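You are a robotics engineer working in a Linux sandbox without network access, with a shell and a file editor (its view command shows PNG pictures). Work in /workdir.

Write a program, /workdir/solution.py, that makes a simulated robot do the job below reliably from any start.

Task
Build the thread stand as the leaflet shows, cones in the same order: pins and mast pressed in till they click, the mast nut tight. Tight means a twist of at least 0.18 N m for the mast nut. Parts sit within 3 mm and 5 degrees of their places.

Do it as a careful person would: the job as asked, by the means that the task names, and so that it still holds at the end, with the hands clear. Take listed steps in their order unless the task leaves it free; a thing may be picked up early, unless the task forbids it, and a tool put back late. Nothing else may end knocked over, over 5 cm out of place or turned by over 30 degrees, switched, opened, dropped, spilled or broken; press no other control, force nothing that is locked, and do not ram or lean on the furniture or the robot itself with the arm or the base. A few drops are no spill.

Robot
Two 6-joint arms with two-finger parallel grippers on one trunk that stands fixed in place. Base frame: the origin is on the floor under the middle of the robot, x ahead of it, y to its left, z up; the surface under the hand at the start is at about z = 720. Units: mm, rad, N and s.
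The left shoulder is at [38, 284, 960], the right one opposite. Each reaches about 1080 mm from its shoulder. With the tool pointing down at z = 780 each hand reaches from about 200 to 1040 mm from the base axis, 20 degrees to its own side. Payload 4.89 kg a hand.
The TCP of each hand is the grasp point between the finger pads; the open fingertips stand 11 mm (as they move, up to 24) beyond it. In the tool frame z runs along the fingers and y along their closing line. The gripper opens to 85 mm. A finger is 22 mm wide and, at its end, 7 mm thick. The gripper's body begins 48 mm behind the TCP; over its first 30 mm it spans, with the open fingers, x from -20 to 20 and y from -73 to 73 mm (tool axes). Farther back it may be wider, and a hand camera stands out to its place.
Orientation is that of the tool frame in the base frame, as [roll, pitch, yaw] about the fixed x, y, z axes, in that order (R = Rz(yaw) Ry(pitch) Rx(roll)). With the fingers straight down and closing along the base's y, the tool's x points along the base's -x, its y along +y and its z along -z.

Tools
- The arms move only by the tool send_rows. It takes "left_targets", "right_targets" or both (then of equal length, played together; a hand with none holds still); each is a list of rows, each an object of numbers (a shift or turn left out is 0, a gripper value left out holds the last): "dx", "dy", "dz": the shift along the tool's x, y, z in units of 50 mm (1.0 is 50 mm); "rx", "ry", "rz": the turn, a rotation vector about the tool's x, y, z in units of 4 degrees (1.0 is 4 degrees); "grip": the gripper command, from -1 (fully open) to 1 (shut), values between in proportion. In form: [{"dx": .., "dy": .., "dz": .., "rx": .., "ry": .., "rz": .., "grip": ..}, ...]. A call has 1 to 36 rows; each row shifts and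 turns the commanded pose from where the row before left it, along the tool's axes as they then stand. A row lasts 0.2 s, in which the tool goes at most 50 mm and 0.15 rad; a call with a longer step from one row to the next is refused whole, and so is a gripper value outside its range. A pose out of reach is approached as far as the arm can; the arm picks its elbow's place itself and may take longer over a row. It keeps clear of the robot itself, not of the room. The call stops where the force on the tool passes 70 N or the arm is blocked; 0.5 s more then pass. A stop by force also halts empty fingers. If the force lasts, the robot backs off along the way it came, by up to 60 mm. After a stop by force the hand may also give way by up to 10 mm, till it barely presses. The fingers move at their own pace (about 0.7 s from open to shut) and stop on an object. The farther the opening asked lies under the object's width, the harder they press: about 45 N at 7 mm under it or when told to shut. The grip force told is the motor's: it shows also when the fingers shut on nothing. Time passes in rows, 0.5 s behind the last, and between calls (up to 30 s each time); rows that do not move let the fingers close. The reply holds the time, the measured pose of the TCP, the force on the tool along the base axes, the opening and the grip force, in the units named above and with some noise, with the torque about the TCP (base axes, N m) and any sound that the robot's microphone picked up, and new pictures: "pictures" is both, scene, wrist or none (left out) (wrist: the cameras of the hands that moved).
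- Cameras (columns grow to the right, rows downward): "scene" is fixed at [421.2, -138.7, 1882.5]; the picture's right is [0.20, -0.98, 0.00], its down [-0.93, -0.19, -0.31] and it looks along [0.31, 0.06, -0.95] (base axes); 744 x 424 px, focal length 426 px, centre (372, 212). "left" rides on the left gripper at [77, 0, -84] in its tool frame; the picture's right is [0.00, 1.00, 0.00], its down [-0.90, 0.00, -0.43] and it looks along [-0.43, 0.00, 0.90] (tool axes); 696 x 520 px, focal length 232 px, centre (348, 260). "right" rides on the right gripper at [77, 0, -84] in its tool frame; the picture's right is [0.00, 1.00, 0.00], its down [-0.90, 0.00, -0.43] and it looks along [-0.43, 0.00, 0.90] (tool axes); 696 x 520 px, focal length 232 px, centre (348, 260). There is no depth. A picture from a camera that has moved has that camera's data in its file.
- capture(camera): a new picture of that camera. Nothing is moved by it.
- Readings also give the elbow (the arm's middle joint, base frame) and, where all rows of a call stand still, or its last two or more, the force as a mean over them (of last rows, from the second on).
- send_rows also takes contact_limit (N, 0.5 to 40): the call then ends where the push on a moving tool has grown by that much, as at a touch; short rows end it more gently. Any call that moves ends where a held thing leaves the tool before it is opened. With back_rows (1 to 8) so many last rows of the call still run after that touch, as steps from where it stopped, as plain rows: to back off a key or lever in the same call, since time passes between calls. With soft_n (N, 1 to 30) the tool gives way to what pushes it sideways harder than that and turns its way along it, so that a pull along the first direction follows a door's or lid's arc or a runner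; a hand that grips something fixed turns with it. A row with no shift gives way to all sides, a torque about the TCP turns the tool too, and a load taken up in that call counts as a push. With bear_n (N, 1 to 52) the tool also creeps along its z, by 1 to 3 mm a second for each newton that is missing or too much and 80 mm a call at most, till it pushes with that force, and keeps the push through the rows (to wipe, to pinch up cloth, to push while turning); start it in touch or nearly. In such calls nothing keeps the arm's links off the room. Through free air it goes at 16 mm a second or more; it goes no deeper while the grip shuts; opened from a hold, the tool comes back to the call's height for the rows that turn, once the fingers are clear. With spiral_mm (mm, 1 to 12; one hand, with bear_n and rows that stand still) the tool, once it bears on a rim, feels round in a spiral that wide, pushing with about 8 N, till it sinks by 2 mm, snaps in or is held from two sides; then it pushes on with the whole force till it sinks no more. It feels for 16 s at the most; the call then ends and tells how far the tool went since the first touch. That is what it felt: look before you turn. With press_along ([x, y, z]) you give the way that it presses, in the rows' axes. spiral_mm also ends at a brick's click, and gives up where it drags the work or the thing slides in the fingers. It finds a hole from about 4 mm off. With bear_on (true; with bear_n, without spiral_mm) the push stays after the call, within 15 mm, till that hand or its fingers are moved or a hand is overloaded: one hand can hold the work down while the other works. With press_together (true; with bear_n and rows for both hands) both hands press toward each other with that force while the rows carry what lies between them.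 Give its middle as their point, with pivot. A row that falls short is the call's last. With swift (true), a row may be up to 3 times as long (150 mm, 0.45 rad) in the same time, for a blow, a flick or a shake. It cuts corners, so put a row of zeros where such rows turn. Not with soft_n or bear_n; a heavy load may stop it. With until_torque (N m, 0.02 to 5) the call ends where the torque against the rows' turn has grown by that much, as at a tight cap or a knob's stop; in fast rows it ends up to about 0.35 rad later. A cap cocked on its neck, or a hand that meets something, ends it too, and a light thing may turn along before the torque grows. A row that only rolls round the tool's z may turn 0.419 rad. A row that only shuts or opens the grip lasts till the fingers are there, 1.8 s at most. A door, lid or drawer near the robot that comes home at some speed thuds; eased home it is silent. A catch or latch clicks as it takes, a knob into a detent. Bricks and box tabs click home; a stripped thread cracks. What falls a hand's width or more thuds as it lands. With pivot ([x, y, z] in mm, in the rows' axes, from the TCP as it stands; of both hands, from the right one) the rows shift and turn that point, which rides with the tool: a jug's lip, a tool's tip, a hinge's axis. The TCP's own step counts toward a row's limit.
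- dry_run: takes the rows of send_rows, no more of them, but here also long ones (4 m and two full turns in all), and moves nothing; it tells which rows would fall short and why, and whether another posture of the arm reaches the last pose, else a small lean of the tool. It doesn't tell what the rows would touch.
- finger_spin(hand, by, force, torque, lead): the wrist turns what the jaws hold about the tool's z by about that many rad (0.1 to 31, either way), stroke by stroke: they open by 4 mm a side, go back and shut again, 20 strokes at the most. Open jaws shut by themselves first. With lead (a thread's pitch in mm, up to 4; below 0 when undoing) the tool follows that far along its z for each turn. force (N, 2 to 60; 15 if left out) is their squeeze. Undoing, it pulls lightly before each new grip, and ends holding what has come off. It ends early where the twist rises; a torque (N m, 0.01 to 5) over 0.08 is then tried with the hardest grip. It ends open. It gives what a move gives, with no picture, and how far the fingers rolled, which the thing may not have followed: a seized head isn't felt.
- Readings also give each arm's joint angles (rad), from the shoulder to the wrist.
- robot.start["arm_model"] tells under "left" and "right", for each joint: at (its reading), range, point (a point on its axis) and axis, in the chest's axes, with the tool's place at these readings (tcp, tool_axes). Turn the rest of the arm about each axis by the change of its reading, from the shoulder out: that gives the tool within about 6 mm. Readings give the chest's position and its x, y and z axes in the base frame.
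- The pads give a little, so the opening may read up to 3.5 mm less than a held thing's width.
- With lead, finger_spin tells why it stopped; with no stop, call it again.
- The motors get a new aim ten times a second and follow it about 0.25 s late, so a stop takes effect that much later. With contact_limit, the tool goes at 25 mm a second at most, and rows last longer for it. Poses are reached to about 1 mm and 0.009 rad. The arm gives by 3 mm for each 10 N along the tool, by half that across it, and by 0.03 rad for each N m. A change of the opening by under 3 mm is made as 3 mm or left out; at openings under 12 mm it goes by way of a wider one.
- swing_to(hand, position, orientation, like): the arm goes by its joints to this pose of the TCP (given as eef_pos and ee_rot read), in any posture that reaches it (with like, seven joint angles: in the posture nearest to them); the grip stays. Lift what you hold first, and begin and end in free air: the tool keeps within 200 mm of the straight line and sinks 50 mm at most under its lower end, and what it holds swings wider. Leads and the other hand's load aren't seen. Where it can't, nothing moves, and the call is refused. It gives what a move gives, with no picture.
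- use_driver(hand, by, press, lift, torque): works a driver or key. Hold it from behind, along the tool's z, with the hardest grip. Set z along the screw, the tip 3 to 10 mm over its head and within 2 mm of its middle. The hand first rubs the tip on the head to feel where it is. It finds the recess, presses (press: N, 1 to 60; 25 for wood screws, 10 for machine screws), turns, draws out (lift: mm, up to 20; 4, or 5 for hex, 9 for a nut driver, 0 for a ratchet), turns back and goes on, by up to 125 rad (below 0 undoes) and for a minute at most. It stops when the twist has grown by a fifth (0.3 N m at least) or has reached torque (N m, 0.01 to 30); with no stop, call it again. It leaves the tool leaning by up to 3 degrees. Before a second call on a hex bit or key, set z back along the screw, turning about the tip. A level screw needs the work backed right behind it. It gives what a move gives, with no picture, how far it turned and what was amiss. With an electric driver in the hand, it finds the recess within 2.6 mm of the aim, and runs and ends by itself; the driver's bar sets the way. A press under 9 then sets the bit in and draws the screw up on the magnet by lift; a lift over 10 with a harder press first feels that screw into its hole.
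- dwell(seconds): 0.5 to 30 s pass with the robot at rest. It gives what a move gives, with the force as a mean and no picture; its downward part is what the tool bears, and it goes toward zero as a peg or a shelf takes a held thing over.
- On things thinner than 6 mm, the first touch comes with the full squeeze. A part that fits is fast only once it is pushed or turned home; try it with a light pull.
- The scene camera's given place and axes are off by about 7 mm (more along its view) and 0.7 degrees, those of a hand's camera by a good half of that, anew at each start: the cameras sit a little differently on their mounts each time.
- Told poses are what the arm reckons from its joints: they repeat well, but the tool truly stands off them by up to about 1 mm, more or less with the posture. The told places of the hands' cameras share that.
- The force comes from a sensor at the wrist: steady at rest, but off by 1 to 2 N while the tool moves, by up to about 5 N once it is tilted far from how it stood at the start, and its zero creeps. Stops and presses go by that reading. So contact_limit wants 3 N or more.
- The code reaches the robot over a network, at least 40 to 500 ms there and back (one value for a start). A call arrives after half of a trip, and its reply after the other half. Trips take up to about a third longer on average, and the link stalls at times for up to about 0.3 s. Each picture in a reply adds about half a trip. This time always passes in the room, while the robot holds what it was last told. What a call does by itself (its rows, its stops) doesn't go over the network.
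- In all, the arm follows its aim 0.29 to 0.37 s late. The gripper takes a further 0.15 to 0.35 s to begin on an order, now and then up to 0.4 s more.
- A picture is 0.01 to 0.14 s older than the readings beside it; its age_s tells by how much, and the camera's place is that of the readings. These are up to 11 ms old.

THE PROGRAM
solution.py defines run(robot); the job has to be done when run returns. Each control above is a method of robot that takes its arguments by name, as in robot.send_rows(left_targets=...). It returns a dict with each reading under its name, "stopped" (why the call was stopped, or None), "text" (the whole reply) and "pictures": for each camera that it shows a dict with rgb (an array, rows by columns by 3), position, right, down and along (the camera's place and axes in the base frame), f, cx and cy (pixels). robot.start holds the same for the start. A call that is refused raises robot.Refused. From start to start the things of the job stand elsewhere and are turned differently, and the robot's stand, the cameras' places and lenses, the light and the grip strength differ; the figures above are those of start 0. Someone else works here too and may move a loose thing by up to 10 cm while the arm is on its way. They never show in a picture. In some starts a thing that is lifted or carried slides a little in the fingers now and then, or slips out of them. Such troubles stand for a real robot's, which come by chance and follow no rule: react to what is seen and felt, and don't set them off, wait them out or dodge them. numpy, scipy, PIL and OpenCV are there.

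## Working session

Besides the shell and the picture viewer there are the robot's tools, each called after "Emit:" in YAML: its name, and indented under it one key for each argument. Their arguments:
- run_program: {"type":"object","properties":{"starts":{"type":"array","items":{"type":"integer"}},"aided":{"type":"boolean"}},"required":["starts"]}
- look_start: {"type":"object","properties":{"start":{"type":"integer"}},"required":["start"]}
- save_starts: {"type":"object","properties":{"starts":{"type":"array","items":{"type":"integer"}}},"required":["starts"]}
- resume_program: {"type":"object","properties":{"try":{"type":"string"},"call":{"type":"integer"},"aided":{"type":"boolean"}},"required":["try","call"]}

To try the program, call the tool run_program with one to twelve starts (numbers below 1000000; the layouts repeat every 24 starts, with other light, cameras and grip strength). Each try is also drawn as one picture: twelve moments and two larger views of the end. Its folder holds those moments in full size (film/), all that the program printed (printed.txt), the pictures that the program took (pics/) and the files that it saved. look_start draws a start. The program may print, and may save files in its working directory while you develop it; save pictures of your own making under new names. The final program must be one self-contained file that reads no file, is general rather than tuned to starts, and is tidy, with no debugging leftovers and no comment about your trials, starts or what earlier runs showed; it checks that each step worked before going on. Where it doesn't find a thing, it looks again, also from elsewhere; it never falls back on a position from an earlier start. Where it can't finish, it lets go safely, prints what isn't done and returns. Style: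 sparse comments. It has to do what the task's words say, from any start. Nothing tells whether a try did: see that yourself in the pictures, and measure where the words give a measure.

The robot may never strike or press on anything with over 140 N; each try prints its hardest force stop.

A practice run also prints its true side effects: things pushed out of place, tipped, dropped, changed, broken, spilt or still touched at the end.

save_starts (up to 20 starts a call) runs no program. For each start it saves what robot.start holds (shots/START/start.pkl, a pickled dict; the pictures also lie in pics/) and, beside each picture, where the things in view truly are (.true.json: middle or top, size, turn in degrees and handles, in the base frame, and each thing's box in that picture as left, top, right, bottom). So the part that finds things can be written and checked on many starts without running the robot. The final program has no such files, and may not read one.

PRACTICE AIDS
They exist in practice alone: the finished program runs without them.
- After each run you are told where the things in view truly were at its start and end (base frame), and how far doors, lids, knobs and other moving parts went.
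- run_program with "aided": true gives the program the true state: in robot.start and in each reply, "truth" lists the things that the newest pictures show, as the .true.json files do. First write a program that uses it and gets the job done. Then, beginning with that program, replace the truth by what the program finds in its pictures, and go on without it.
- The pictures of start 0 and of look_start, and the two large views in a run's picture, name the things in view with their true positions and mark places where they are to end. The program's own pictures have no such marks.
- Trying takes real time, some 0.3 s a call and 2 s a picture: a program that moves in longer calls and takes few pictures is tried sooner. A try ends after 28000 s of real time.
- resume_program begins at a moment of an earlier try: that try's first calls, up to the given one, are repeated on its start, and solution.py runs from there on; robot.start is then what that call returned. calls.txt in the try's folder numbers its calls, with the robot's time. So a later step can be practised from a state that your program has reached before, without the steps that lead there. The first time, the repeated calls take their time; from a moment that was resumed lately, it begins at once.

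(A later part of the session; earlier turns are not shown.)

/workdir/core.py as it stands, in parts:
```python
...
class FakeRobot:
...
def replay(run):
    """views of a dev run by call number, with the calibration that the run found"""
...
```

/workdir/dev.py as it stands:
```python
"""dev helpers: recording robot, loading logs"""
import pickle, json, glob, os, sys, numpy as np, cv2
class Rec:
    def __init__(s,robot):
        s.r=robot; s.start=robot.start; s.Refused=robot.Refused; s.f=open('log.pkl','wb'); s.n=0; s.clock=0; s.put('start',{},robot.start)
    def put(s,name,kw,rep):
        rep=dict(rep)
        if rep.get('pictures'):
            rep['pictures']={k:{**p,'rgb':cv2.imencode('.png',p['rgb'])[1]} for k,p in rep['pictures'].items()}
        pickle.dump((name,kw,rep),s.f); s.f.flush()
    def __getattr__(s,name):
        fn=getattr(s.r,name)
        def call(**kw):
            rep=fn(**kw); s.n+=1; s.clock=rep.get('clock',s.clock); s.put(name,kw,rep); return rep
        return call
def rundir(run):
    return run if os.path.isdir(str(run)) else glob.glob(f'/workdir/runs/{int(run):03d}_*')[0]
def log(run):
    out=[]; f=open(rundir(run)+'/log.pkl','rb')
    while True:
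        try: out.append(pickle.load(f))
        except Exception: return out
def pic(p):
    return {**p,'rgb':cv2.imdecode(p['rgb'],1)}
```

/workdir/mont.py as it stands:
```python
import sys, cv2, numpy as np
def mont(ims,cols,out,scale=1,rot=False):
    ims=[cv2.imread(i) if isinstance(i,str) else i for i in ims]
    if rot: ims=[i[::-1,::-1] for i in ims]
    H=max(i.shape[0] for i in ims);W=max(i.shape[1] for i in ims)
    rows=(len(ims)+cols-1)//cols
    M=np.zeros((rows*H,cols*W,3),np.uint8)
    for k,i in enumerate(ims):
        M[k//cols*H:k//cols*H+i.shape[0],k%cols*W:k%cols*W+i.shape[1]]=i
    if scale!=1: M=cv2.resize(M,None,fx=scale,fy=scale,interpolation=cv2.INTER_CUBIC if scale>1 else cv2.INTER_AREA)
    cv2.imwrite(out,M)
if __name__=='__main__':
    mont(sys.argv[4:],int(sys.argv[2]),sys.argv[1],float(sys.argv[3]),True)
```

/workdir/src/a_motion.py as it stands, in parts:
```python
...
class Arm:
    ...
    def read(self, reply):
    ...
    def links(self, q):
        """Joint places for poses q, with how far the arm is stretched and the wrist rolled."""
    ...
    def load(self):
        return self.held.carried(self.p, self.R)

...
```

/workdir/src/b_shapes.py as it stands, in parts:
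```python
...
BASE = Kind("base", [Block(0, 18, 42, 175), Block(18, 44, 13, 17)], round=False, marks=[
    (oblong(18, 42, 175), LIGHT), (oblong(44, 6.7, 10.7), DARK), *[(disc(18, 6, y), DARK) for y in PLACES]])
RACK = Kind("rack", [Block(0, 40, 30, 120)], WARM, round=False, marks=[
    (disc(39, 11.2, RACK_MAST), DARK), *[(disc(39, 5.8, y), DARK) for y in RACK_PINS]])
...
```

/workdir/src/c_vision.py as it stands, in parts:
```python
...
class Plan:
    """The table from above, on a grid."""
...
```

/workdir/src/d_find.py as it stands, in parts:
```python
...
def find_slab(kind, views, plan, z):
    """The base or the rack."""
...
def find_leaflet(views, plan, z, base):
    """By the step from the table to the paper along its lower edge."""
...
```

```bash
cd /workdir && head -c 9000 runs/031_start180/notes.txt | cut -c1-300
```

```text
34 t60 camera left [-1.9 -1.7  1.1  0.6 -0.2  0.3] 720.03
68 t122 camera right [ 1.3 -0.9 13.6  0.4  0.1  0.5] 719.49
68 t122 stock [('base', array([ 698., -130.])), ('pin', array([ 840., -344.])), ('pin', array([ 836., -388.])), ('pin', array([ 832., -433.])), ('pin', array([ 828., -478.])), ('mast', array([ 823., -528.])), ('pad', array([ 579., -488.])), ('pad', array([ 664., -508.])), ('pad', array([ 601., -401.
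68 t122 ==== pin 1.05 0.00 right [ 832.  -433.2  798.3   -1.1    0. ] [ 697.2 -264.9  798.3    0.     0. ]
72 t152 locate rack [-0.  -0.7  0. ] -0.04 1.00
74 t154 locate rack [-0.2  0.3  0. ] 0.09 0.99
76 t158 reach pin right [ 831.8 -433.5  798.3   -1.1    0. ] [ 0.1 -0.1 -0.1] False [ 0.1  0.3 -0.1]
78 t161 grasp pin 9.60 40.70 [-0.2 -0.1  0. ]
79 t162 INJECT pin [ 691.1 -297.4  769.8]
83 t170 LOST pin [ 697.6 -265.2  769.9] 15.60 0.00 None
85 t174 TROUBLE the pin slipped out of the fingers
124 t236 guesses pin [(array([ 617., -321.,  725.]), 1.67), (array([ 832., -434.,  771.]), 0.84), (array([698., -75., 771.]), 0.24), (array([698.,   5., 771.]), -0.13), (array([ 697., -265.,  771.]), -0.14), (array([ 698., -185.,  771.]), -0.2)]
134 t274 recognised pin [ 618.7 -324.3  724.8] [-0.45, 0.89, -0.0] 0.73 1.67 False
134 t274 stock [('base', array([ 698., -130.])), ('pin', array([ 841., -344.])), ('pin', array([ 837., -389.])), ('pin', array([ 828., -478.])), ('mast', array([ 823., -528.])), ('pad', array([ 579., -488.])), ('pad', array([ 664., -508.])), ('pad', array([ 601., -401.])), ('pad', array([ 685., -421
134 t274 ==== pin 1.40 2.11 left [ 607.3 -301.8  747.4   -1.1    0.6] [708.2 -64.3 796.1   0.8  -1. ]
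139 t288 locate pin [0.1 8.3 0. ] 5.42 0.60
141 t290 locate pin [-1.3  5.6  0. ] 1.46 0.50
143 t295 reach pin left [ 601.8 -290.2  747.4   -1.     0.6] [-0.4  0.4 -0.4] False [ 0.3 -0.4  0. ]
145 t297 grasp pin 10.00 40.50 [ 0.6 -0.5 -0.4]
146 t298 INJECT pin [ 640.  -211.8  761.6]
150 t307 LOST pin [ 642.9 -195.   783.2] 15.60 0.20 None
152 t310 TROUBLE the pin slipped out of the fingers
190 t368 guesses pin [(array([ 538., -307.,  725.]), 1.5), (array([614., -52., 729.]), 0.41), (array([698., -75., 771.]), 0.26), (array([ 833., -433.,  771.]), 0.04), (array([ 698., -185.,  771.]), -0.08), (array([698.,   5., 771.]), -0.12)]
200 t402 recognised pin [ 538.9 -308.1  724.8] [0.95, -0.31, -0.0] 0.73 1.50 False
200 t402 stock [('base', array([ 698., -130.])), ('pin', array([ 841., -344.])), ('pin', array([ 837., -389.])), ('pin', array([ 828., -478.])), ('mast', array([ 824., -528.])), ('pad', array([ 579., -488.])), ('pad', array([ 664., -508.])), ('pad', array([ 601., -401.])), ('pad', array([ 685., -421
200 t402 ==== pin 1.13 2.03 right [ 563.  -315.9  747.4   -0.3   -0.6] [ 682.7 -265.2  796.1    0.     1. ]
204 t412 locate pin [ 0.6 -0.9  0. ] 0.95 0.70
206 t415 locate pin [-0.5  0.6  0. ] -1.13 0.83
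208 t419 reach pin right [ 563.1 -316.3  747.4   -0.3   -0.6] [ 0.1  0.5 -0.2] False [-0.7  0.5  2. ]
210 t422 grasp pin 10.00 40.10 [-0.9  0.6  1.5]
211 t423 INJECT pin [ 600.9 -284.2  771.7]
215 t431 LOST pin [ 632.3 -278.7  767.2] 15.60 0.20 None
217 t435 TROUBLE the pin slipped out of the fingers
256 t498 guesses pin [(array([ 695., -304.,  743.]), 1.37), (array([ 697., -265.,  771.]), 0.36), (array([698., -75., 771.]), 0.28), (array([ 833., -433.,  771.]), -0.04), (array([699.,   5., 771.]), -0.18), (array([ 698., -185.,  771.]), -0.22)]
266 t534 recognised pin [ 672.  -290.8  742.8] [-1.0, 0.09, -0.0] 0.52 1.37 False
266 t534 stock [('base', array([ 698., -130.])), ('pin', array([ 841., -344.])), ('pin', array([ 837., -388.])), ('pin', array([ 828., -478.])), ('mast', array([ 824., -528.])), ('pad', array([ 579., -488.])), ('pad', array([ 664., -508.])), ('pad', array([ 601., -401.])), ('pad', array([ 685., -421
266 t534 ==== pin 5.95 1.75 left [ 645.  -288.2  764.6   -3.2   -0.7] [686.8   9.8 797.9  -0.4   0.9]
271 t552 locate pin [-1.1  0.1  0. ] -0.29 0.66
273 t554 locate pin [-0.1 -0.1  0. ] -0.11 0.64
275 t559 reach pin left [ 643.8 -287.9  764.6   -3.2   -0.7] [0.  0.4 0.4] False [ 0.4 -0.6  0.2]
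277 t561 grasp pin 10.00 41.10 [ 0.1 -0.7  0.6]
281 t572 locate base [ 0.8 -0.8  0. ] 0.57 0.76
284 t577 lower [ 0.1 -0.2  4.8] [ 1.5 -0.5 -2.6] False
285 t580 push [678.3  12.2 798.2] [ 1.5 -1.3  0.8] True
287 t582 ==== pin 1.05 0.09 right [ 836.9 -388.4  798.3   -1.     0. ] [698.6 -75.5 798.3   1.1   0. ]
292 t598 locate rack [-0.6 -0.   0. ] 0.10 0.97
294 t599 locate rack [-0.  0.  0.] -0.00 0.98
296 t604 reach pin right [ 836.2 -388.4  798.3   -1.     0. ] [-0.5  0.6 -0.4] False [-0.7  0.5  0.3]
298 t606 grasp pin 10.00 40.90 [-0.6  0.3  0.8]
299 t608 INJECT pin [ 768.  -357.   770.1]
303 t615 LOST pin [ 752.2 -321.7  769.3] 15.60 0.00 None
305 t619 TROUBLE the pin slipped out of the fingers
345 t680 guesses pin [(array([ 798., -307.,  725.]), 1.27), (array([ 837., -389.,  771.]), 0.67), (array([698., -75., 771.]), 0.23), (array([ 832., -433.,  771.]), 0.04), (array([ 697., -185.,  771.]), -0.17), (array([740.,  45., 725.]), -0.18)]
355 t721 recognised pin [ 797.8 -311.   724.8] [-0.11, 0.99, -0.0] 0.47 1.27 False
355 t721 stock [('base', array([ 698., -130.])), ('pin', array([ 841., -344.])), ('pin', array([ 828., -478.])), ('mast', array([ 824., -528.])), ('pad', array([ 579., -488.])), ('pad', array([ 664., -508.])), ('pad', array([ 601., -401.])), ('pad', array([ 685., -421.])), ('holder', array([703., 38
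355 t721 ==== pin 3.23 1.48 right [ 794.8 -282.4  744.9    1.7   -0.9] [ 690.4 -191.6  799.6    0.8    0.7]
359 t731 locate pin [0.7 6.7 0. ] 1.29 0.50
361 t734 locate pin [6.8 1.1 0. ] 10.05 0.56
363 t738 reach pin right [ 794.  -275.9  744.9    1.8   -0.9] [0.3 0.5 0.1] False [ 0.9 -1.4  0.1]
365 t741 grasp pin 10.00 41.10 [-0.5 -1.5  0.1]
366 t742 INJECT pin [ 798.2 -342.1  786.6]
370 t749 LOST pin [ 775.9 -325.9  775.1] 15.60 0.10 None
372 t753 TROUBLE the pin slipped out of the fingers
411 t816 guesses pin [(array([ 794., -287.,  725.]), 1.18), (array([ 906., -403.,  725.]), 0.52), (array([ 836., -434.,  771.]), 0.41), (array([698., -75., 771.]), 0.35), (array([ 842., -389.,  771.]), 0.02), (array([ 698., -185.,  771.]), -0.12)]
421 t852 recognised pin [ 795.3 -294.3  724.8] [0.22, -0.98, 0.0] 0.43 1.18 False
426 t865 stop stopped in row 6 (right hand): the force on the tool passed its limit at 74 N (the reading [ 986.4 -420.3  883.1] [-12.4  -0.5   2.7]
426 t865 TROUBLE the right arm was stopped: stopped in row 6 (right hand): the force on the tool passed its limit at 74 N (the readings are from after the stop); the commanded pose is now the measured one
469 t935 guesses pin [(array([ 837., -434.,  771.]), 0.86), (array([1236., -402.,  725.]), 0.44), (array([1137., -750.,  725.]), 0.41), (array([ 843., -390.,  771.]), 0.37), (array([ 800., -294.,  725.]), 0.34), (array([1241., -199.,  725.]), 0.25)]
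474 t965 stop stopped in row 3 (right hand): the force on the tool passed its limit at 90 N (the reading [ 500.8 -700.6  745.8] [-0.6  3.9  9.7]
474 t965 TROUBLE the right arm was stopped: stopped in 
```

```bash
cd /workdir && cat > t62.py <<'EOF'
from core import *
L=dev.log(glob.glob('/workdir/runs/031_start180')[0])
arm=Arm(FakeRobot(L[0][2]),'right')
def play(i,frm):
    arm.read(L[frm][2]); p,R=arm.p.copy(),arm.R.copy()
    print('call',i,'from',p,arm.q,arm.links(arm.q)['stretch'], L[frm][2]['right_joint angles'])
    for k,r in enumerate(L[i][1]['right_targets']):
        p=p+R@np.array([r.get('dx',0),r.get('dy',0),r.get('dz',0)])*50
        R=R@Rotation.from_rotvec(np.radians(4*np.array([r.get('rx',0),r.get('ry',0),r.get('rz',0)]))).as_matrix()
        q=np.r_[p,np.arctan2(-R[0,1],R[1,1]),np.arctan2(-R[2,0],-R[2,2])]
        print('  ',k+1,q,arm.links(q)['stretch'].round(1))
    arm.read(L[i][2]); print(' reached',arm.q,arm.links(arm.q)['stretch'],L[i][2]['right_joint angles'])
play(425,423);play(426,425);play(427,426);play(431,427);play(435,431)
print(L[426][2]['text']); print(L[427][2]['text'])
EOF
OMP_NUM_THREADS=1 python t62.py; cat rp1.log rp2.log
```

```text
call 425 from [ 905.1 -437.5  791.4] [ 905.1  -437.5   791.4    -0.49    0.  ] 737.3450460090863 [-0.18, 1.045, 0.0, 0.89, 1.939, 1.571, 0.314]
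   1 [ 905.   -437.49  814.03   -0.49    0.  ] 739.8
   2 [ 904.91 -437.48  836.66   -0.49    0.  ] 743.0
   3 [ 904.81 -437.47  859.3    -0.49    0.  ] 746.8
   4 [ 904.71 -437.46  881.93   -0.49    0.  ] 751.3
   5 [ 920.17 -434.76  882.29   -0.6     0.06] 753.7
   6 [ 935.64 -432.06  882.65   -0.7     0.12] 758.3
   7 [ 951.1  -429.36  883.01   -0.81    0.18] 765.7
   8 [ 966.56 -426.66  883.37   -0.91    0.24] 775.9
   9 [ 982.02 -423.96  883.73   -1.02    0.3 ] 789.4
 reached [ 981.9  -420.4   890.1    -1.01    0.31] 789.4324422005633 [-0.086, 1.127, 0.0, 0.553, 1.883, 1.805, 0.904]
call 426 from [ 981.9 -420.4  890.1] [ 981.9  -420.4   890.1    -1.01    0.31] 789.4324422005633 [-0.086, 1.127, 0.0, 0.553, 1.883, 1.805, 0.904]
   1 [ 982.58 -421.9   880.39   -1.01    0.31] 788.3
   2 [ 983.26 -423.41  870.68   -1.01    0.31] 787.3
   3 [ 983.94 -424.91  860.96   -1.01    0.31] 786.5
   4 [ 984.17 -424.88  850.05   -1.01    0.31] 785.2
   5 [ 984.41 -424.85  839.13   -1.01    0.31] 784.1
   6 [ 984.64 -424.82  828.22   -1.01    0.31] 783.2
   7 [ 984.88 -424.79  817.3    -1.01    0.31] 782.4
 reached [ 986.4  -420.3   883.1    -0.98    0.35] 785.7831599273085 [-0.099, 1.052, 0.0, 0.766, 2.154, 1.749, 0.876]
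call 427 from [ 986.4 -420.3  883.1] [ 986.4  -420.3   883.1    -0.98    0.35] 785.7831599273085 [-0.099, 1.052, 0.0, 0.766, 2.154, 1.749, 0.876]
   1 [ 986.4  -420.3   911.29   -0.98    0.35] 790.9
   2 [ 986.4  -420.3   939.47   -0.98    0.35] 797.0
   3 [ 986.4  -420.3   967.66   -0.98    0.35] 804.0
   4 [ 982.4  -420.3   995.84   -0.98    0.35] 808.0
   5 [ 974.4  -420.3  1024.03   -0.98    0.35] 809.3
   6 [ 933.2  -435.27 1029.5    -0.9     0.32] 770.0
   7 [ 892.   -450.25 1034.98   -0.82    0.29] 733.1
   8 [ 850.8  -465.22 1040.46   -0.74    0.26] 698.6
   9 [ 809.6  -480.2  1045.94   -0.65    0.23] 666.7
   10 [ 768.4  -495.17 1051.42   -0.57    0.2 ] 637.3
   11 [ 727.2  -510.15 1056.89   -0.49    0.17] 610.6
   12 [ 686.   -525.12 1062.37   -0.41    0.15] 586.5
   13 [ 644.8  -540.1  1067.85   -0.33    0.12] 565.1
   14 [ 603.6  -555.07 1073.33   -0.25    0.09] 546.1
   15 [ 562.4  -570.05 1078.81   -0.16    0.06] 529.3
   16 [ 521.2  -585.02 1084.28   -0.08    0.03] 514.6
   17 [ 480.   -600.   1089.76    0.      0.  ] 501.7
 reached [ 985.3  -419.8   993.3    -0.98    0.34] 811.391979205678 [-0.072, 1.257, 0.0, 0.028, 1.478, 1.855, 0.88]
call 431 from [ 985.3 -419.8  993.3] [ 985.3  -419.8   993.3    -0.98    0.34] 811.391979205678 [-0.072, 1.257, 0.0, 0.028, 1.478, 1.855, 0.88]
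   1 [ 951.95 -395.02  987.66   -0.98    0.34] 779.9
   2 [ 918.6  -370.24  982.03   -0.98    0.34] 749.3
   3 [ 885.25 -345.46  976.39   -0.98    0.34] 719.8
   4 [ 851.9  -320.68  970.76   -0.98    0.34] 691.4
   5 [ 818.55 -295.9   965.12   -0.98    0.34] 664.3
   6 [ 785.2  -271.12  959.49   -0.98    0.34] 638.5
   7 [ 751.85 -246.35  953.85   -0.98    0.34] 614.4
   8 [ 718.5  -221.57  948.22   -0.98    0.34] 592.0
   9 [ 685.15 -196.79  942.58   -0.98    0.34] 571.5
   10 [ 651.8  -172.01  936.95   -0.98    0.34] 553.0
   11 [ 618.45 -147.23  931.31   -0.98    0.34] 536.9
   12 [ 585.09 -122.45  925.67   -0.98    0.34] 523.2
   13 [551.74 -97.67 920.04  -0.98   0.34] 512.1
 reached [551.9  -97.3  917.7   -0.98   0.35] 511.6983733444329 [0.494, 0.37, 0.0, 1.772, 2.152, 1.92, 1.471]
call 435 from [551.9 -97.3 917.7] [551.9  -97.3  917.7   -0.98   0.35] 511.6983733444329 [0.494, 0.37, 0.0, 1.772, 2.152, 1.92, 1.471]
   1 [ 511.42 -111.56  930.14   -0.98    0.35] 478.9
   2 [ 470.95 -125.82  942.58   -0.98    0.35] 448.2
   3 [ 430.47 -140.08  955.02   -0.98    0.35] 419.9
   4 [ 390.   -154.34  967.46   -0.98    0.35] 394.7
   5 [ 349.52 -168.6   979.9    -0.98    0.35] 373.1
   6 [ 309.04 -182.86  992.33   -0.98    0.35] 355.7
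   7 [ 268.57 -197.12 1004.77   -0.98    0.35] 343.2
   8 [ 228.09 -211.38 1017.21   -0.98    0.35] 336.1
   9 [ 187.61 -225.64 1029.65   -0.98    0.35] 334.6
   10 [ 147.14 -239.9  1042.09   -0.98    0.35] 338.7
   11 [ 106.66 -254.16 1054.53   -0.98    0.35] 347.9
   12 [  66.19 -268.42 1066.97   -0.98    0.35] 361.4
 reached [  66.4  -267.9  1068.8    -0.98    0.35] 363.18236150148266 [1.087, -0.796, 0.0, 2.217, 1.229, 1.861, 2.096]
clock: 864.7
left_eef_pos: [479.5, 600.6, 1099.3]
left_ee_rot: [3.133, -0.01, -3.14]
left_ft_force: [-0.3, -0.4, 0.0]
left_wrist_torque: [0.06, -0.04, 0.01]
left_grip_width: 85.2
left_gripper_force: 0.0
left_joint angles: [-0.695, -0.12, 0.0, 1.796, 1.672, 1.585, -0.695]
left_elbow: [25.0, 382.0, 1382.1]
right_eef_pos: [986.4, -420.3, 883.1]
right_ee_rot: [2.985, 0.345, 2.108]
right_ft_force: [-12.4, -0.5, 2.7]
right_wrist_torque: [-0.01, -0.33, 0.11]
right_grip_width: 82.8
right_gripper_force: 0.0
right_joint angles: [-0.099, 1.052, 0.0, 0.766, 2.154, 1.749, 0.876]
right_elbow: [428.0, -449.0, 1171.0]
right joints allow a turn about the tool's z of: [2.094, -3.84]
chest position: [-0.4, -0.0, 960.0]
chest axes: [[1.0, 0.0002, 0.0008], [-0.0002, 1.0, -0.0001], [-0.0008, 0.0001, 1.0]]
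stops so far: 1, the hardest at 74 N
stopped in row 6 (right hand): the force on the tool passed its limit at 74 N (the readings are from after the stop); the commanded pose is now the measured one
clock: 866.7
left_eef_pos: [480.4, 600.5, 1098.8]
left_ee_rot: [3.133, -0.01, -3.142]
left_ft_force: [-0.3, -0.7, -0.2]
left_wrist_torque: [0.1, -0.07, 0.0]
left_grip_width: 85.2
left_gripper_force: 0.0
left_joint angles: [-0.695, -0.12, 0.0, 1.796, 1.672, 1.585, -0.695]
left_elbow: [25.0, 382.0, 1382.1]
right_eef_pos: [985.3, -419.8, 993.3]
right_ee_rot: [-3.113, 0.341, 2.168]
right_ft_force: [0.3, -0.7, -0.7]
right_wrist_torque: [0.1, 0.04, -0.01]
right_grip_width: 84.8
right_gripper_force: 0.0
right_joint angles: [-0.072, 1.257, 0.0, 0.028, 1.478, 1.855, 0.88]
right_elbow: [464.0, -441.9, 1090.9]
right hand out of reach, approached as far as the arm can: row 5 (row 5: joint 3 at its end (1 is at the shoulder); short by 29.0 mm and 0.0 rad)
right joints allow a turn about the tool's z of: [2.094, -3.84]
chest position: [0.2, -0.0, 960.0]
chest axes: [[1.0, 0.0, -0.0001], [0.0, 1.0, 0.0], [0.0001, 0.0, 1.0]]
stops so far: 1, the hardest at 74 N
```

```bash
cd /workdir && cat src/c_vision.py; cat h.py; cat t56.py
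```

```text
# ---------------------------------------------------------------- seeing

class View:
    """A hand camera's picture, with the hand itself masked out."""

    def __init__(self, picture, arm):
        self.arm, self.tool, self.width = arm, (arm.p, arm.R), arm.width
        self.load = hulls_of(arm.load()) if arm.held else []
        self.rgb = picture["rgb"].astype(np.float32)
        u, _, v = np.linalg.svd(np.array([picture[k] for k in ("right", "down", "along")], float))
        self.told = np.array(picture["position"], float), u @ v
        self.f, self.centre = picture["f"], np.array([picture["cx"], picture["cy"]]) - 0.5
        self.fresh = 1.0
        self.refresh()

    def correct(self, fix):
        eye, axes = self.told
        self.eye, self.axes = eye + fix[:3] @ axes, Rotation.from_rotvec(fix[3:] / 100).as_matrix() @ axes

    def refresh(self):
        self.correct(self.arm.camera_fix)
        p, R = self.tool
        fingers = self.cover([h @ R.T + p for h in hand_hulls(self.width)], 3 if self.arm.table else 20)
        self.hand = fingers | self.cover(self.load, 5)

    def project(self, points):
        d = (points - self.eye) @ self.axes.T
        return self.centre + self.f * d[..., :2] / np.maximum(d[..., 2:], 1.0)

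    def rays(self, pixels):
        xy = (pixels - self.centre) / self.f
        return unit(np.concatenate([xy, np.ones_like(xy[..., :1])], -1) @ self.axes)

    def cover(self, hulls, grow=0):
        mask = np.zeros(self.rgb.shape[:2], np.uint8)
        for points in hulls:
            if ((points - self.eye) @ self.axes[2]).min() > 5:
                cv2.fillConvexPoly(mask, cv2.convexHull(self.project(points).round().astype(np.int32)), 1)
        if grow:
            mask = cv2.dilate(mask, np.ones((2 * abs(grow) + 1,) * 2, np.uint8))
        return mask > 0

    def shows(self, points, hidden=None):
        hidden = self.hand if hidden is None else hidden
        u, v = np.moveaxis(self.project(points).round().astype(int), -1, 0)
        height, width = hidden.shape
        inside = (u > 3) & (u < width - 4) & (v > 3) & (v < height - 4) & ((points - self.eye) @ self.axes[2] > 20)
        return inside & ~hidden[v.clip(0, height - 1), u.clip(0, width - 1)]

    def sample(self, image, points):
        pixels = self.project(points).astype(np.float32)
        return cv2.remap(image, pixels[..., 0], pixels[..., 1], cv2.INTER_LINEAR)

    def tones(self):
        """Lightness, redness and yellowness, as log ratios to the table top."""
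        r, g, b = np.moveaxis(np.log((self.rgb + 6) / (self.arm.table_colour + 6)), -1, 0).astype(np.float32)
        return g, r - g, g - b

    def news(self, earlier, gone, known):
        """This view, weighted by how it differs from an earlier one, or else from its own background."""
        now = np.log(self.rgb + 10)
        then = np.log(cv2.medianBlur(self.rgb.astype(np.uint8), 101) + np.float32(10))
        if earlier:
            pixels = np.dstack(np.indices(self.hand.shape)[::-1])
            old = np.log(earlier.sample(earlier.rgb, self.eye + 450 * self.rays(pixels)) + 10)
            same = ~(self.hand | earlier.hand | self.cover(hulls_of(*gone), 5))
            then[same] = old[same] + np.median(now[same] - old[same], 0)
        view = copy.copy(self)
        change = np.maximum(now - cv2.dilate(then, None), cv2.erode(then, None) - now).max(2)
        view.fresh, view.hand = step_up(change, 0.05, 0.2), self.hand | self.cover(hulls_of(*known), 2)
        return view


def hulls_of(*things):
    return [thing.to_world(np.r_[piece.low, piece.high]) for thing in things for piece in thing.kind.pieces]


def outline_edges(piece, eye):
    low, high = piece.low, piece.high
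    next_low, next_high = np.roll(low, -1, 0), np.roll(high, -1, 0)
    facing = (np.cross(next_low - low, high - low) * (eye - low)).sum(1) > 0
    top, bottom, sides = facing != (eye[2] > high[0, 2]), facing != (eye[2] < low[0, 2]), facing != np.roll(facing, 1)
    sides &= isinstance(piece, Round) or high[0, 2] - low[0, 2] > 50
    return np.r_[high[top], low[bottom], low[sides]], np.r_[next_high[top], next_low[bottom], high[sides]]


def edge_points(view, thing, hidden):
    """Points on the edges that the view should show: place, direction, inner side and contrast."""
    kind, eye = thing.kind, (view.eye - thing.p) @ thing.R
    loops = [(loop, np.roll(loop, -1, 0), loop.mean(0), contrast, hidden) for loop, contrast in kind.marks
             if unit(eye - loop[0]) @ unit(np.cross(*np.diff(loop[:3], axis=0))) > 0.25]
    if kind.outline is not None:
        hulls = hulls_of(thing)
        for i, piece in enumerate(kind.pieces):
            behind = hidden | view.cover(hulls[:i] + hulls[i + 1:], 1)
            loops.append((*outline_edges(piece, eye), np.r_[piece.low, piece.high].mean(0), kind.outline, behind))
    found = [np.zeros((0, 4, 3))]
    for starts, ends, middle, contrast, mask in loops:
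        for a, b in zip(starts, ends):
            length = norm(b - a)
            n = int(np.clip(length / 3, 1, 24))
            rim = 0.1 if length > 50 else 0.15
            points = a + (b - a) * (rim + (1 - 2 * rim) * (np.arange(n)[:, None] + 0.5) / n)
            points = points[view.shows(thing.to_world(points), mask)]
            found.append(np.stack(np.broadcast_arrays(points, (b - a) / length, middle, contrast), 1))
    return np.concatenate(found)


def find_edges(view, thing, edges, reach):
    """Where the picture has these edges, within reach pixels of the thing's present pose."""
    points, along, middles, contrast = np.moveaxis(edges, 1, 0)
    pixels = view.project(thing.to_world(points))
    across = unit(view.project(thing.to_world(points + 0.1 * along)) - pixels)[:, ::-1] * [1, -1]
    across *= np.sign((across * (pixels - view.project(thing.to_world(middles)))).sum(1))[:, None]
    steps = np.arange(-reach - 2, reach + 2.01, 0.25)
    line = (pixels[:, None] + across[:, None] * steps[:, None]).astype(np.float32)
    colours = cv2.remap(view.rgb, line[..., 0], line[..., 1], cv2.INTER_CUBIC, borderMode=cv2.BORDER_REPLICATE)
    fall = -4 * gaussian_filter1d(colours * (140 / view.arm.table_colour), 2.5, axis=1, order=1)[:, 7:-7]
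    strength = np.where(contrast.any(1)[:, None], (fall * contrast[:, None]).sum(2), norm(fall, axis=2) / 1.7)
    steps, inner = steps[8:-8], strength[:, 1:-1]
    peaks = (inner >= strength[:, :-2]) & (inner > strength[:, 2:]) & (inner > 2.0)
    merit = np.where(peaks, inner * (1 - 0.5 * (steps / reach) ** 2), 0)
    i, k = np.arange(len(edges)), merit.argmax(1)
    a, b, c = strength[i, k], strength[i, k + 1], strength[i, k + 2]
    offset = steps[k] + 0.125 * (a - c) / np.minimum(a - 2 * b + c, -1e-6)
    ok = peaks.any(1)
    return points[ok], (pixels + across * offset[:, None])[ok], across[ok], b[ok]


def on_table(thing, x):
    """Free to slide and, where that shows, to turn."""
    turn = x[2] / 100 * (not (thing.kind.round and abs(thing.axis[2]) > 0.98))
    return Thing(thing.kind, thing.p + [x[0], x[1], 0], spin(turn) @ thing.R, thing.colour)


def in_space(thing, x):
    turn = Rotation.from_rotvec(thing.R @ (x[3:] * [1, 1, not thing.kind.round]) / 100).as_matrix()
    return thing.carried(thing.middle - turn @ thing.middle + x[:3], turn)


def in_hole(thing, x):
    """Free to lean and turn in a wide hole."""
    pivot, turn = thing.at(0, 0, 17), Rotation.from_rotvec(thing.R @ x / 100).as_matrix()
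    return thing.carried(pivot - turn @ pivot, turn)


def fit(views, thing, reaches=(6, 4, 2.5, 1.5), free=on_table, leeway=(20, 20, 20), blockers=(), strict=False):
    """Fits the thing's edges to the views; returns it with the share of its edges that match.

    If strict, faint edges count less, and so do edges that all face one way, as the table's own do."""
    x, leeway = np.zeros(len(leeway)), np.array(leeway, float)
    hidden = [v.hand | v.cover(hulls_of(*blockers), 2) for v in views]
    for reach in reaches:
        now = free(thing, x)
        sought = [(v, edge_points(v, now, h)) for v, h in zip(views, hidden)]
        found = [(v, *find_edges(v, now, e, reach)) for v, e in sought if len(e)]
        total = sum(len(e) for _, e in sought)
        if sum(len(f[1]) for f in found) < 8:
            return thing, 0.0

        def misses(y):
            trial = free(thing, y)
            return np.concatenate([((v.project(trial.to_world(p)) - q) * n).sum(1) for v, p, q, n, _ in found])

        strength = np.concatenate([f[4] for f in found])
        weights = np.sqrt(np.minimum(strength / 10, 1))
        x = least_squares(lambda y: np.r_[misses(y) * weights, 0.3 * y / leeway], x,
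                          loss="cauchy", f_scale=0.3 * reach, max_nfev=25).x
    thing, match = free(thing, x), 0.0
    for view, points, pixels, across, strength in found:
        points = thing.to_world(points)
        slack = 0.5 + 0.7 * view.f / norm(points - view.eye, axis=1)
        close = abs(((view.project(points) - pixels) * across).sum(1)) < slack
        votes = close * np.minimum(strength / (12 if strict else 5), 1)
        match += votes.sum() - strict * 0.7 * norm(votes @ across)
    return thing, match / max(total, 60 if strict else 16)


class Plan:
    """The table from above, on a grid."""

    def __init__(self, middle=(760, 0), half=(440, 780), cell=2.0):
        self.cell = cell
        x, y = (np.arange(m - h, m + h, cell) for m, h in zip(middle, half))
        self.xy = np.stack(np.meshgrid(x, y, indexing="ij"), -1)

    def level(self, z):
        return np.dstack([self.xy, np.full(self.xy.shape[:2], z)])

    def blend(self, views, feature, z, match=None):
        """A feature of the pictures laid on the level z and averaged; steep, near views count most."""
        points, total, weights = self.level(z), 0, 1e-9
        for view in views:
            image = view.sample((feature(*view.tones()) * view.fresh).astype(np.float32), points)
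            weight = view.shows(points).astype(np.float32)
            if match is not None:
                image = likeness(image, match)
                weight = cv2.erode(weight, np.ones(match.shape, np.uint8), borderValue=0)
            weight *= ((view.eye[2] - z) / norm(points - view.eye, axis=-1)) ** 3
            total, weights = total + image * weight, weights + weight
        return (total / weights).astype(np.float32)

    def stencil(self, reach, pattern, yaw=0.0):
        steps = np.arange(-(reach // self.cell), reach // self.cell + 1) * self.cell
        x, y = np.meshgrid(steps, steps, indexing="ij")
        c, s = np.cos(yaw), np.sin(yaw)
        return cv2.GaussianBlur(pattern(c * x + s * y, c * y - s * x).astype(np.float32), (3, 3), 0.6)

    def contrast(self, image, reach, inside, around, yaw=0.0):
        a, b = self.stencil(reach, inside, yaw), self.stencil(reach, around, yaw)
        return cv2.filter2D(image, -1, a / a.sum() - b / b.sum(), borderType=cv2.BORDER_CONSTANT)

    def best_turns(self, image, reach, inside, around, degrees):
        """For each cell, the greatest contrast and the yaw that gives it."""
        scores = np.array([self.contrast(image, reach, inside, around, yaw) for yaw in np.radians(degrees)])
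        return scores.max(0), np.radians(degrees)[scores.argmax(0)]

    def peaks(self, score, least, spacing, most=8):
        score = score.copy()
        for _ in range(most):
            cell = np.unravel_index(score.argmax(), score.shape)
            if score[cell] < least:
                return
            yield self.xy[cell], cell
            score[norm(self.xy - self.xy[cell], axis=-1) < spacing] = -1


def likeness(image, pattern):
    """Correlation with the pattern; faint texture scores low."""
    size, pattern = pattern.shape, (pattern - pattern.mean()) / pattern.std()
    spread = cv2.blur(image * image, size) - cv2.blur(image, size) ** 2
    return cv2.filter2D(image, -1, pattern / pattern.size) / np.sqrt(np.maximum(spread, 0) + 0.08 ** 2)


def lightness(light, red, yellow):
    return np.exp(light)


def find_guide(views, plan, z):
    """The guide, by the row of its four eyelets; z is the level of its underside."""
    ring = plan.stencil(10, lambda x, y: (np.hypot(x, y) > 3) & (np.hypot(x, y) < 7.3))
    best, guide = 0.5, None
    for view in views:
        score = plan.blend([view], lightness, z + 10, ring)
        for a, b in itertools.combinations([xy for xy, _ in plan.peaks(score, 0.4, 30, 12)], 2):
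            if abs(norm(a - b) - 270) < 12:
                row = (a + b) / 2 + np.array(PLACES)[:, None] * unit(a - b)
                merit = np.mean([score[norm(plan.xy - p, axis=-1) < 6].max(initial=0) for p in row])
                if merit > best:
                    yaw = wrap(np.arctan2(*(a - b)[::-1]) - np.pi / 2, np.pi)
                    best, guide = merit, Thing(GUIDE, np.r_[(a + b) / 2, z], spin(yaw))
    return guide


def eyelet(view, guess):
    """The pixel of the eyelet that lies near the guess, or None."""
    plan = Plan(guess[:2], (34, 34), 1.0)
    ring = plan.stencil(10, lambda x, y: (np.hypot(x, y) > 3) & (np.hypot(x, y) < 7.3))
    for xy, _ in plan.peaks(plan.blend([view], lightness, guess[2], ring), 0.6, 30, 1):
        ring, match = fit([view], Thing(EYELET, np.r_[xy, guess[2]]), (2.5, 1.5, 1.5))
        if match > 0.8:
            return view.project(ring.p)


def calibrate(views, guide):
    """Finds how the camera truly sits on the hand, and the level of the guide's eyelets."""
    marks = np.array([guide.at(0, y, 10) for y in PLACES])
    seen = [(view, k, eyelet(view, marks[k])) for view in views for k in range(4)]
    seen = [s for s in seen if s[2] is not None]
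    if len(seen) < 10:
        raise Trouble("too few of the guide's eyelets were seen to check a hand camera")

    def misses(x):
        for view in views:
            view.correct(x[:6])
        trial = on_table(guide, x[6:9])
        pixels = [view.project(trial.at(0, PLACES[k], 10 + x[9])) - pixel for view, k, pixel in seen]
        return np.concatenate(pixels + [0.01 * x])

    result = least_squares(misses, np.zeros(10), loss="soft_l1", f_scale=0.3)
    if np.median(abs(result.fun)) > 0.5:
        raise Trouble("the views of the guide do not agree")
    return result.x[:6], marks[0, 2] + result.x[9]
from core import *
KINDS={k.name:k for k in (BASE,RACK,BOARD,PEDESTAL,CRADLE,TRESTLE,LEAFLET,PIN,PAD,HOLDER,CONE,MAST,GUIDE,NUT)}
TRUE={'pin':'spool pin','pad':'pad','holder':'holder','cone':'thread cone','mast':'mast','guide':'guide','nut':'nut'}
def things(ds,pool=None):
    out=[Thing(KINDS[d['kind']],d['p'].copy(),d['R'].copy(),d['colour'],None,d['mounted']) for d in ds]
    for t,d in zip(out,ds):
        if d['on']: t.on=next(o for o in (pool or out) if o.kind.name==d['on'])
    return out
def bench_of(c):
    b=Bench(); b.z,b.wall=c['z'],c['wall']; b.things=things(c['things']); b.seats=things(c['seats'],b.things); return b
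def truth_of(c,L,b,lo,hi):
    """true centres of unaccounted parts of the wanted kind"""
    w=c['wanted']; out={}
    for i in range(lo,min(hi+1,len(L))):
        for t in L[i][2].get('truth',[]):
            if TRUE[w['kind']] in t['name'] and w['colour'] in t['name'] and 'board' not in t['name'] and not(w['kind']=='mast' and 'nut' in t['name']) and 'cradle' not in t['name']:
                p=np.array(t['centre'],float)
                if all(norm(p-k.middle)>8 for k in b.all(KINDS[w['kind']])): out[tuple(np.round(p/10))]=(p,t.get('tilt'))
    return list(out.values())
def load_cases(pattern='*'):
    for f in sorted(glob.glob(f'/workdir/cases/{pattern}.pkl')):
        cs=pickle.load(open(f,'rb'))
        if not cs: continue
        L,view,z=replay(cs[0]['run'])
        for k,c in enumerate(cs): yield k,c,L,view
# seek on a logged case with the logged inspections; argv: pattern cases...; draws the result
from h import *
import sys,core,os
cv2.setNumThreads(1)
ims=[]
for k,c,L,view in load_cases(sys.argv[1]):
    if sys.argv[2:] and str(k) not in sys.argv[2:] or os.environ.get('KIND',c['wanted']['kind'])!=c['wanted']['kind']: continue
    b=bench_of(c); j=Job(FakeRobot(L[0][2])); j.bench=b; j.stock=things(c['stock']); j.base=b.one(BASE)
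    wanted=[s for s in b.seats if s.kind.name==c['wanted']['kind'] and s.colour==c['wanted']['colour']][0]
    views=[view(i) for i in c['views']]; earlier=[view(i) for i in c['earlier']]; used=[]
    def inspect(t,*_):
        lead,ids=min(c['inspections'],key=lambda x:apart(things([{**x[0],'on':None}])[0].middle,t.middle))
        d=apart(things([{**lead,'on':None}])[0].middle,t.middle)
        used[:]=[view(i) for i in ids] if d<70 else nearest(views,t.middle); return list(used)
    def note(*a):
        if a[0]=='guesses': print(c['run'],k,'leads',[(p.tolist(),s) for p,s in a[2][:4]])
        if a[0]=='recognised': print('   rec',a[2].round(),a[3],round(a[4],2),flush=True)
    def adopt(p):
        print('   ADOPT',p.middle.round(),p.R.round(2).tolist()); ims.extend(overlay(v,[p],420,30) for v in used[:3])
    core.note=note; j.inspect=inspect; j.adopt=adopt
    t0=time.time(); j.seek(wanted,views,earlier); print('   ',round(time.time()-t0),'s')
if ims: save(ims,3)
```

```bash
cd /workdir && cat > t63.py <<'EOF'
# leaflet detection over logged runs
from core import *
import sys
out={}
for d in sorted(glob.glob('/workdir/runs/'+sys.argv[1])):
    name=d.split('/')[-1]
    L,view,z=replay(name)
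    caps=[i for i,c in enumerate(L) if c[0]=='capture' and c[1]['camera']!='scene'][:24]
    views=[view(i) for i in caps[:6]+caps[12:18]]
    coarse=Plan(cell=4.0)
    base,rack=find_slab(BASE,views,coarse,z),find_slab(RACK,views,coarse,z)
    lf=find_leaflet(views,coarse,z,base)
    print(name,int(name.split('start')[1])%24,'base',base.p[:2].round(),'rack',rack.p[:2].round(),'%.2f'%rack.yaw,'leaflet',lf and (lf.p[:2].round(),round(lf.yaw,3)),flush=True)
EOF
OMP_NUM_THREADS=1 timeout 570 python t63.py '031_*'; python - <<'EOF'
import pickle
W=pickle.load(open('/workdir/worlds.pkl','rb'))
print(type(W)); k=list(W)[0]; print(k,type(W[k])); print(W[k] if not isinstance(W[k],list) else W[k][:2])
EOF
```

```text
031_start180 12 base [ 698. -130.] rack [ 832. -438.] -0.09 leaflet (array([1129.,  560.]), np.float64(0.007))
031_start181 13 base [ 797. -128.] rack [ 941. -424.] -0.02 leaflet (array([1000., -410.]), np.float64(-0.034))
031_start182 14 base [797.  19.] rack [ 941. -293.] 0.02 leaflet (array([ 996., -273.]), np.float64(0.009))
031_start183 15 base [797. -30.] rack [ 915. -379.] 0.03 leaflet (array([ 984., -358.]), np.float64(0.02))
031_start184 16 base [795. -79.] rack [ 924. -386.] -0.00 leaflet (array([851., 550.]), np.float64(-0.006))
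031_start185 17 base [797.  19.] rack [ 921. -321.] 0.04 leaflet (array([ 992., -293.]), np.float64(-0.068))
031_start186 18 base [796.  70.] rack [ 938. -267.] 0.01 leaflet (array([ 987., -200.]), np.float64(-0.015))
031_start187 19 base [747. -79.] rack [ 895. -287.] -0.02 leaflet (array([ 944., -350.]), np.float64(0.004))
031_start188 20 base [797.  19.] rack [ 922. -318.] 0.02 leaflet (array([ 987., -262.]), np.float64(-0.022))
031_start189 21 base [747. -30.] rack [ 877. -277.] -0.06 leaflet (array([ 949., -274.]), np.float64(-0.02))
031_start190 22 base [747.  20.] rack [ 890. -350.] 0.06 leaflet (array([ 945., -251.]), np.float64(-0.001))
031_start191 23 base [848. -30.] rack [ 975. -385.] -0.06 leaflet (array([1045., -304.]), np.float64(0.042))
<class 'list'>Traceback (most recent call last):
  File "<stdin>", line 3, in <module>
TypeError: list indices must be integers or slices, not dict
```

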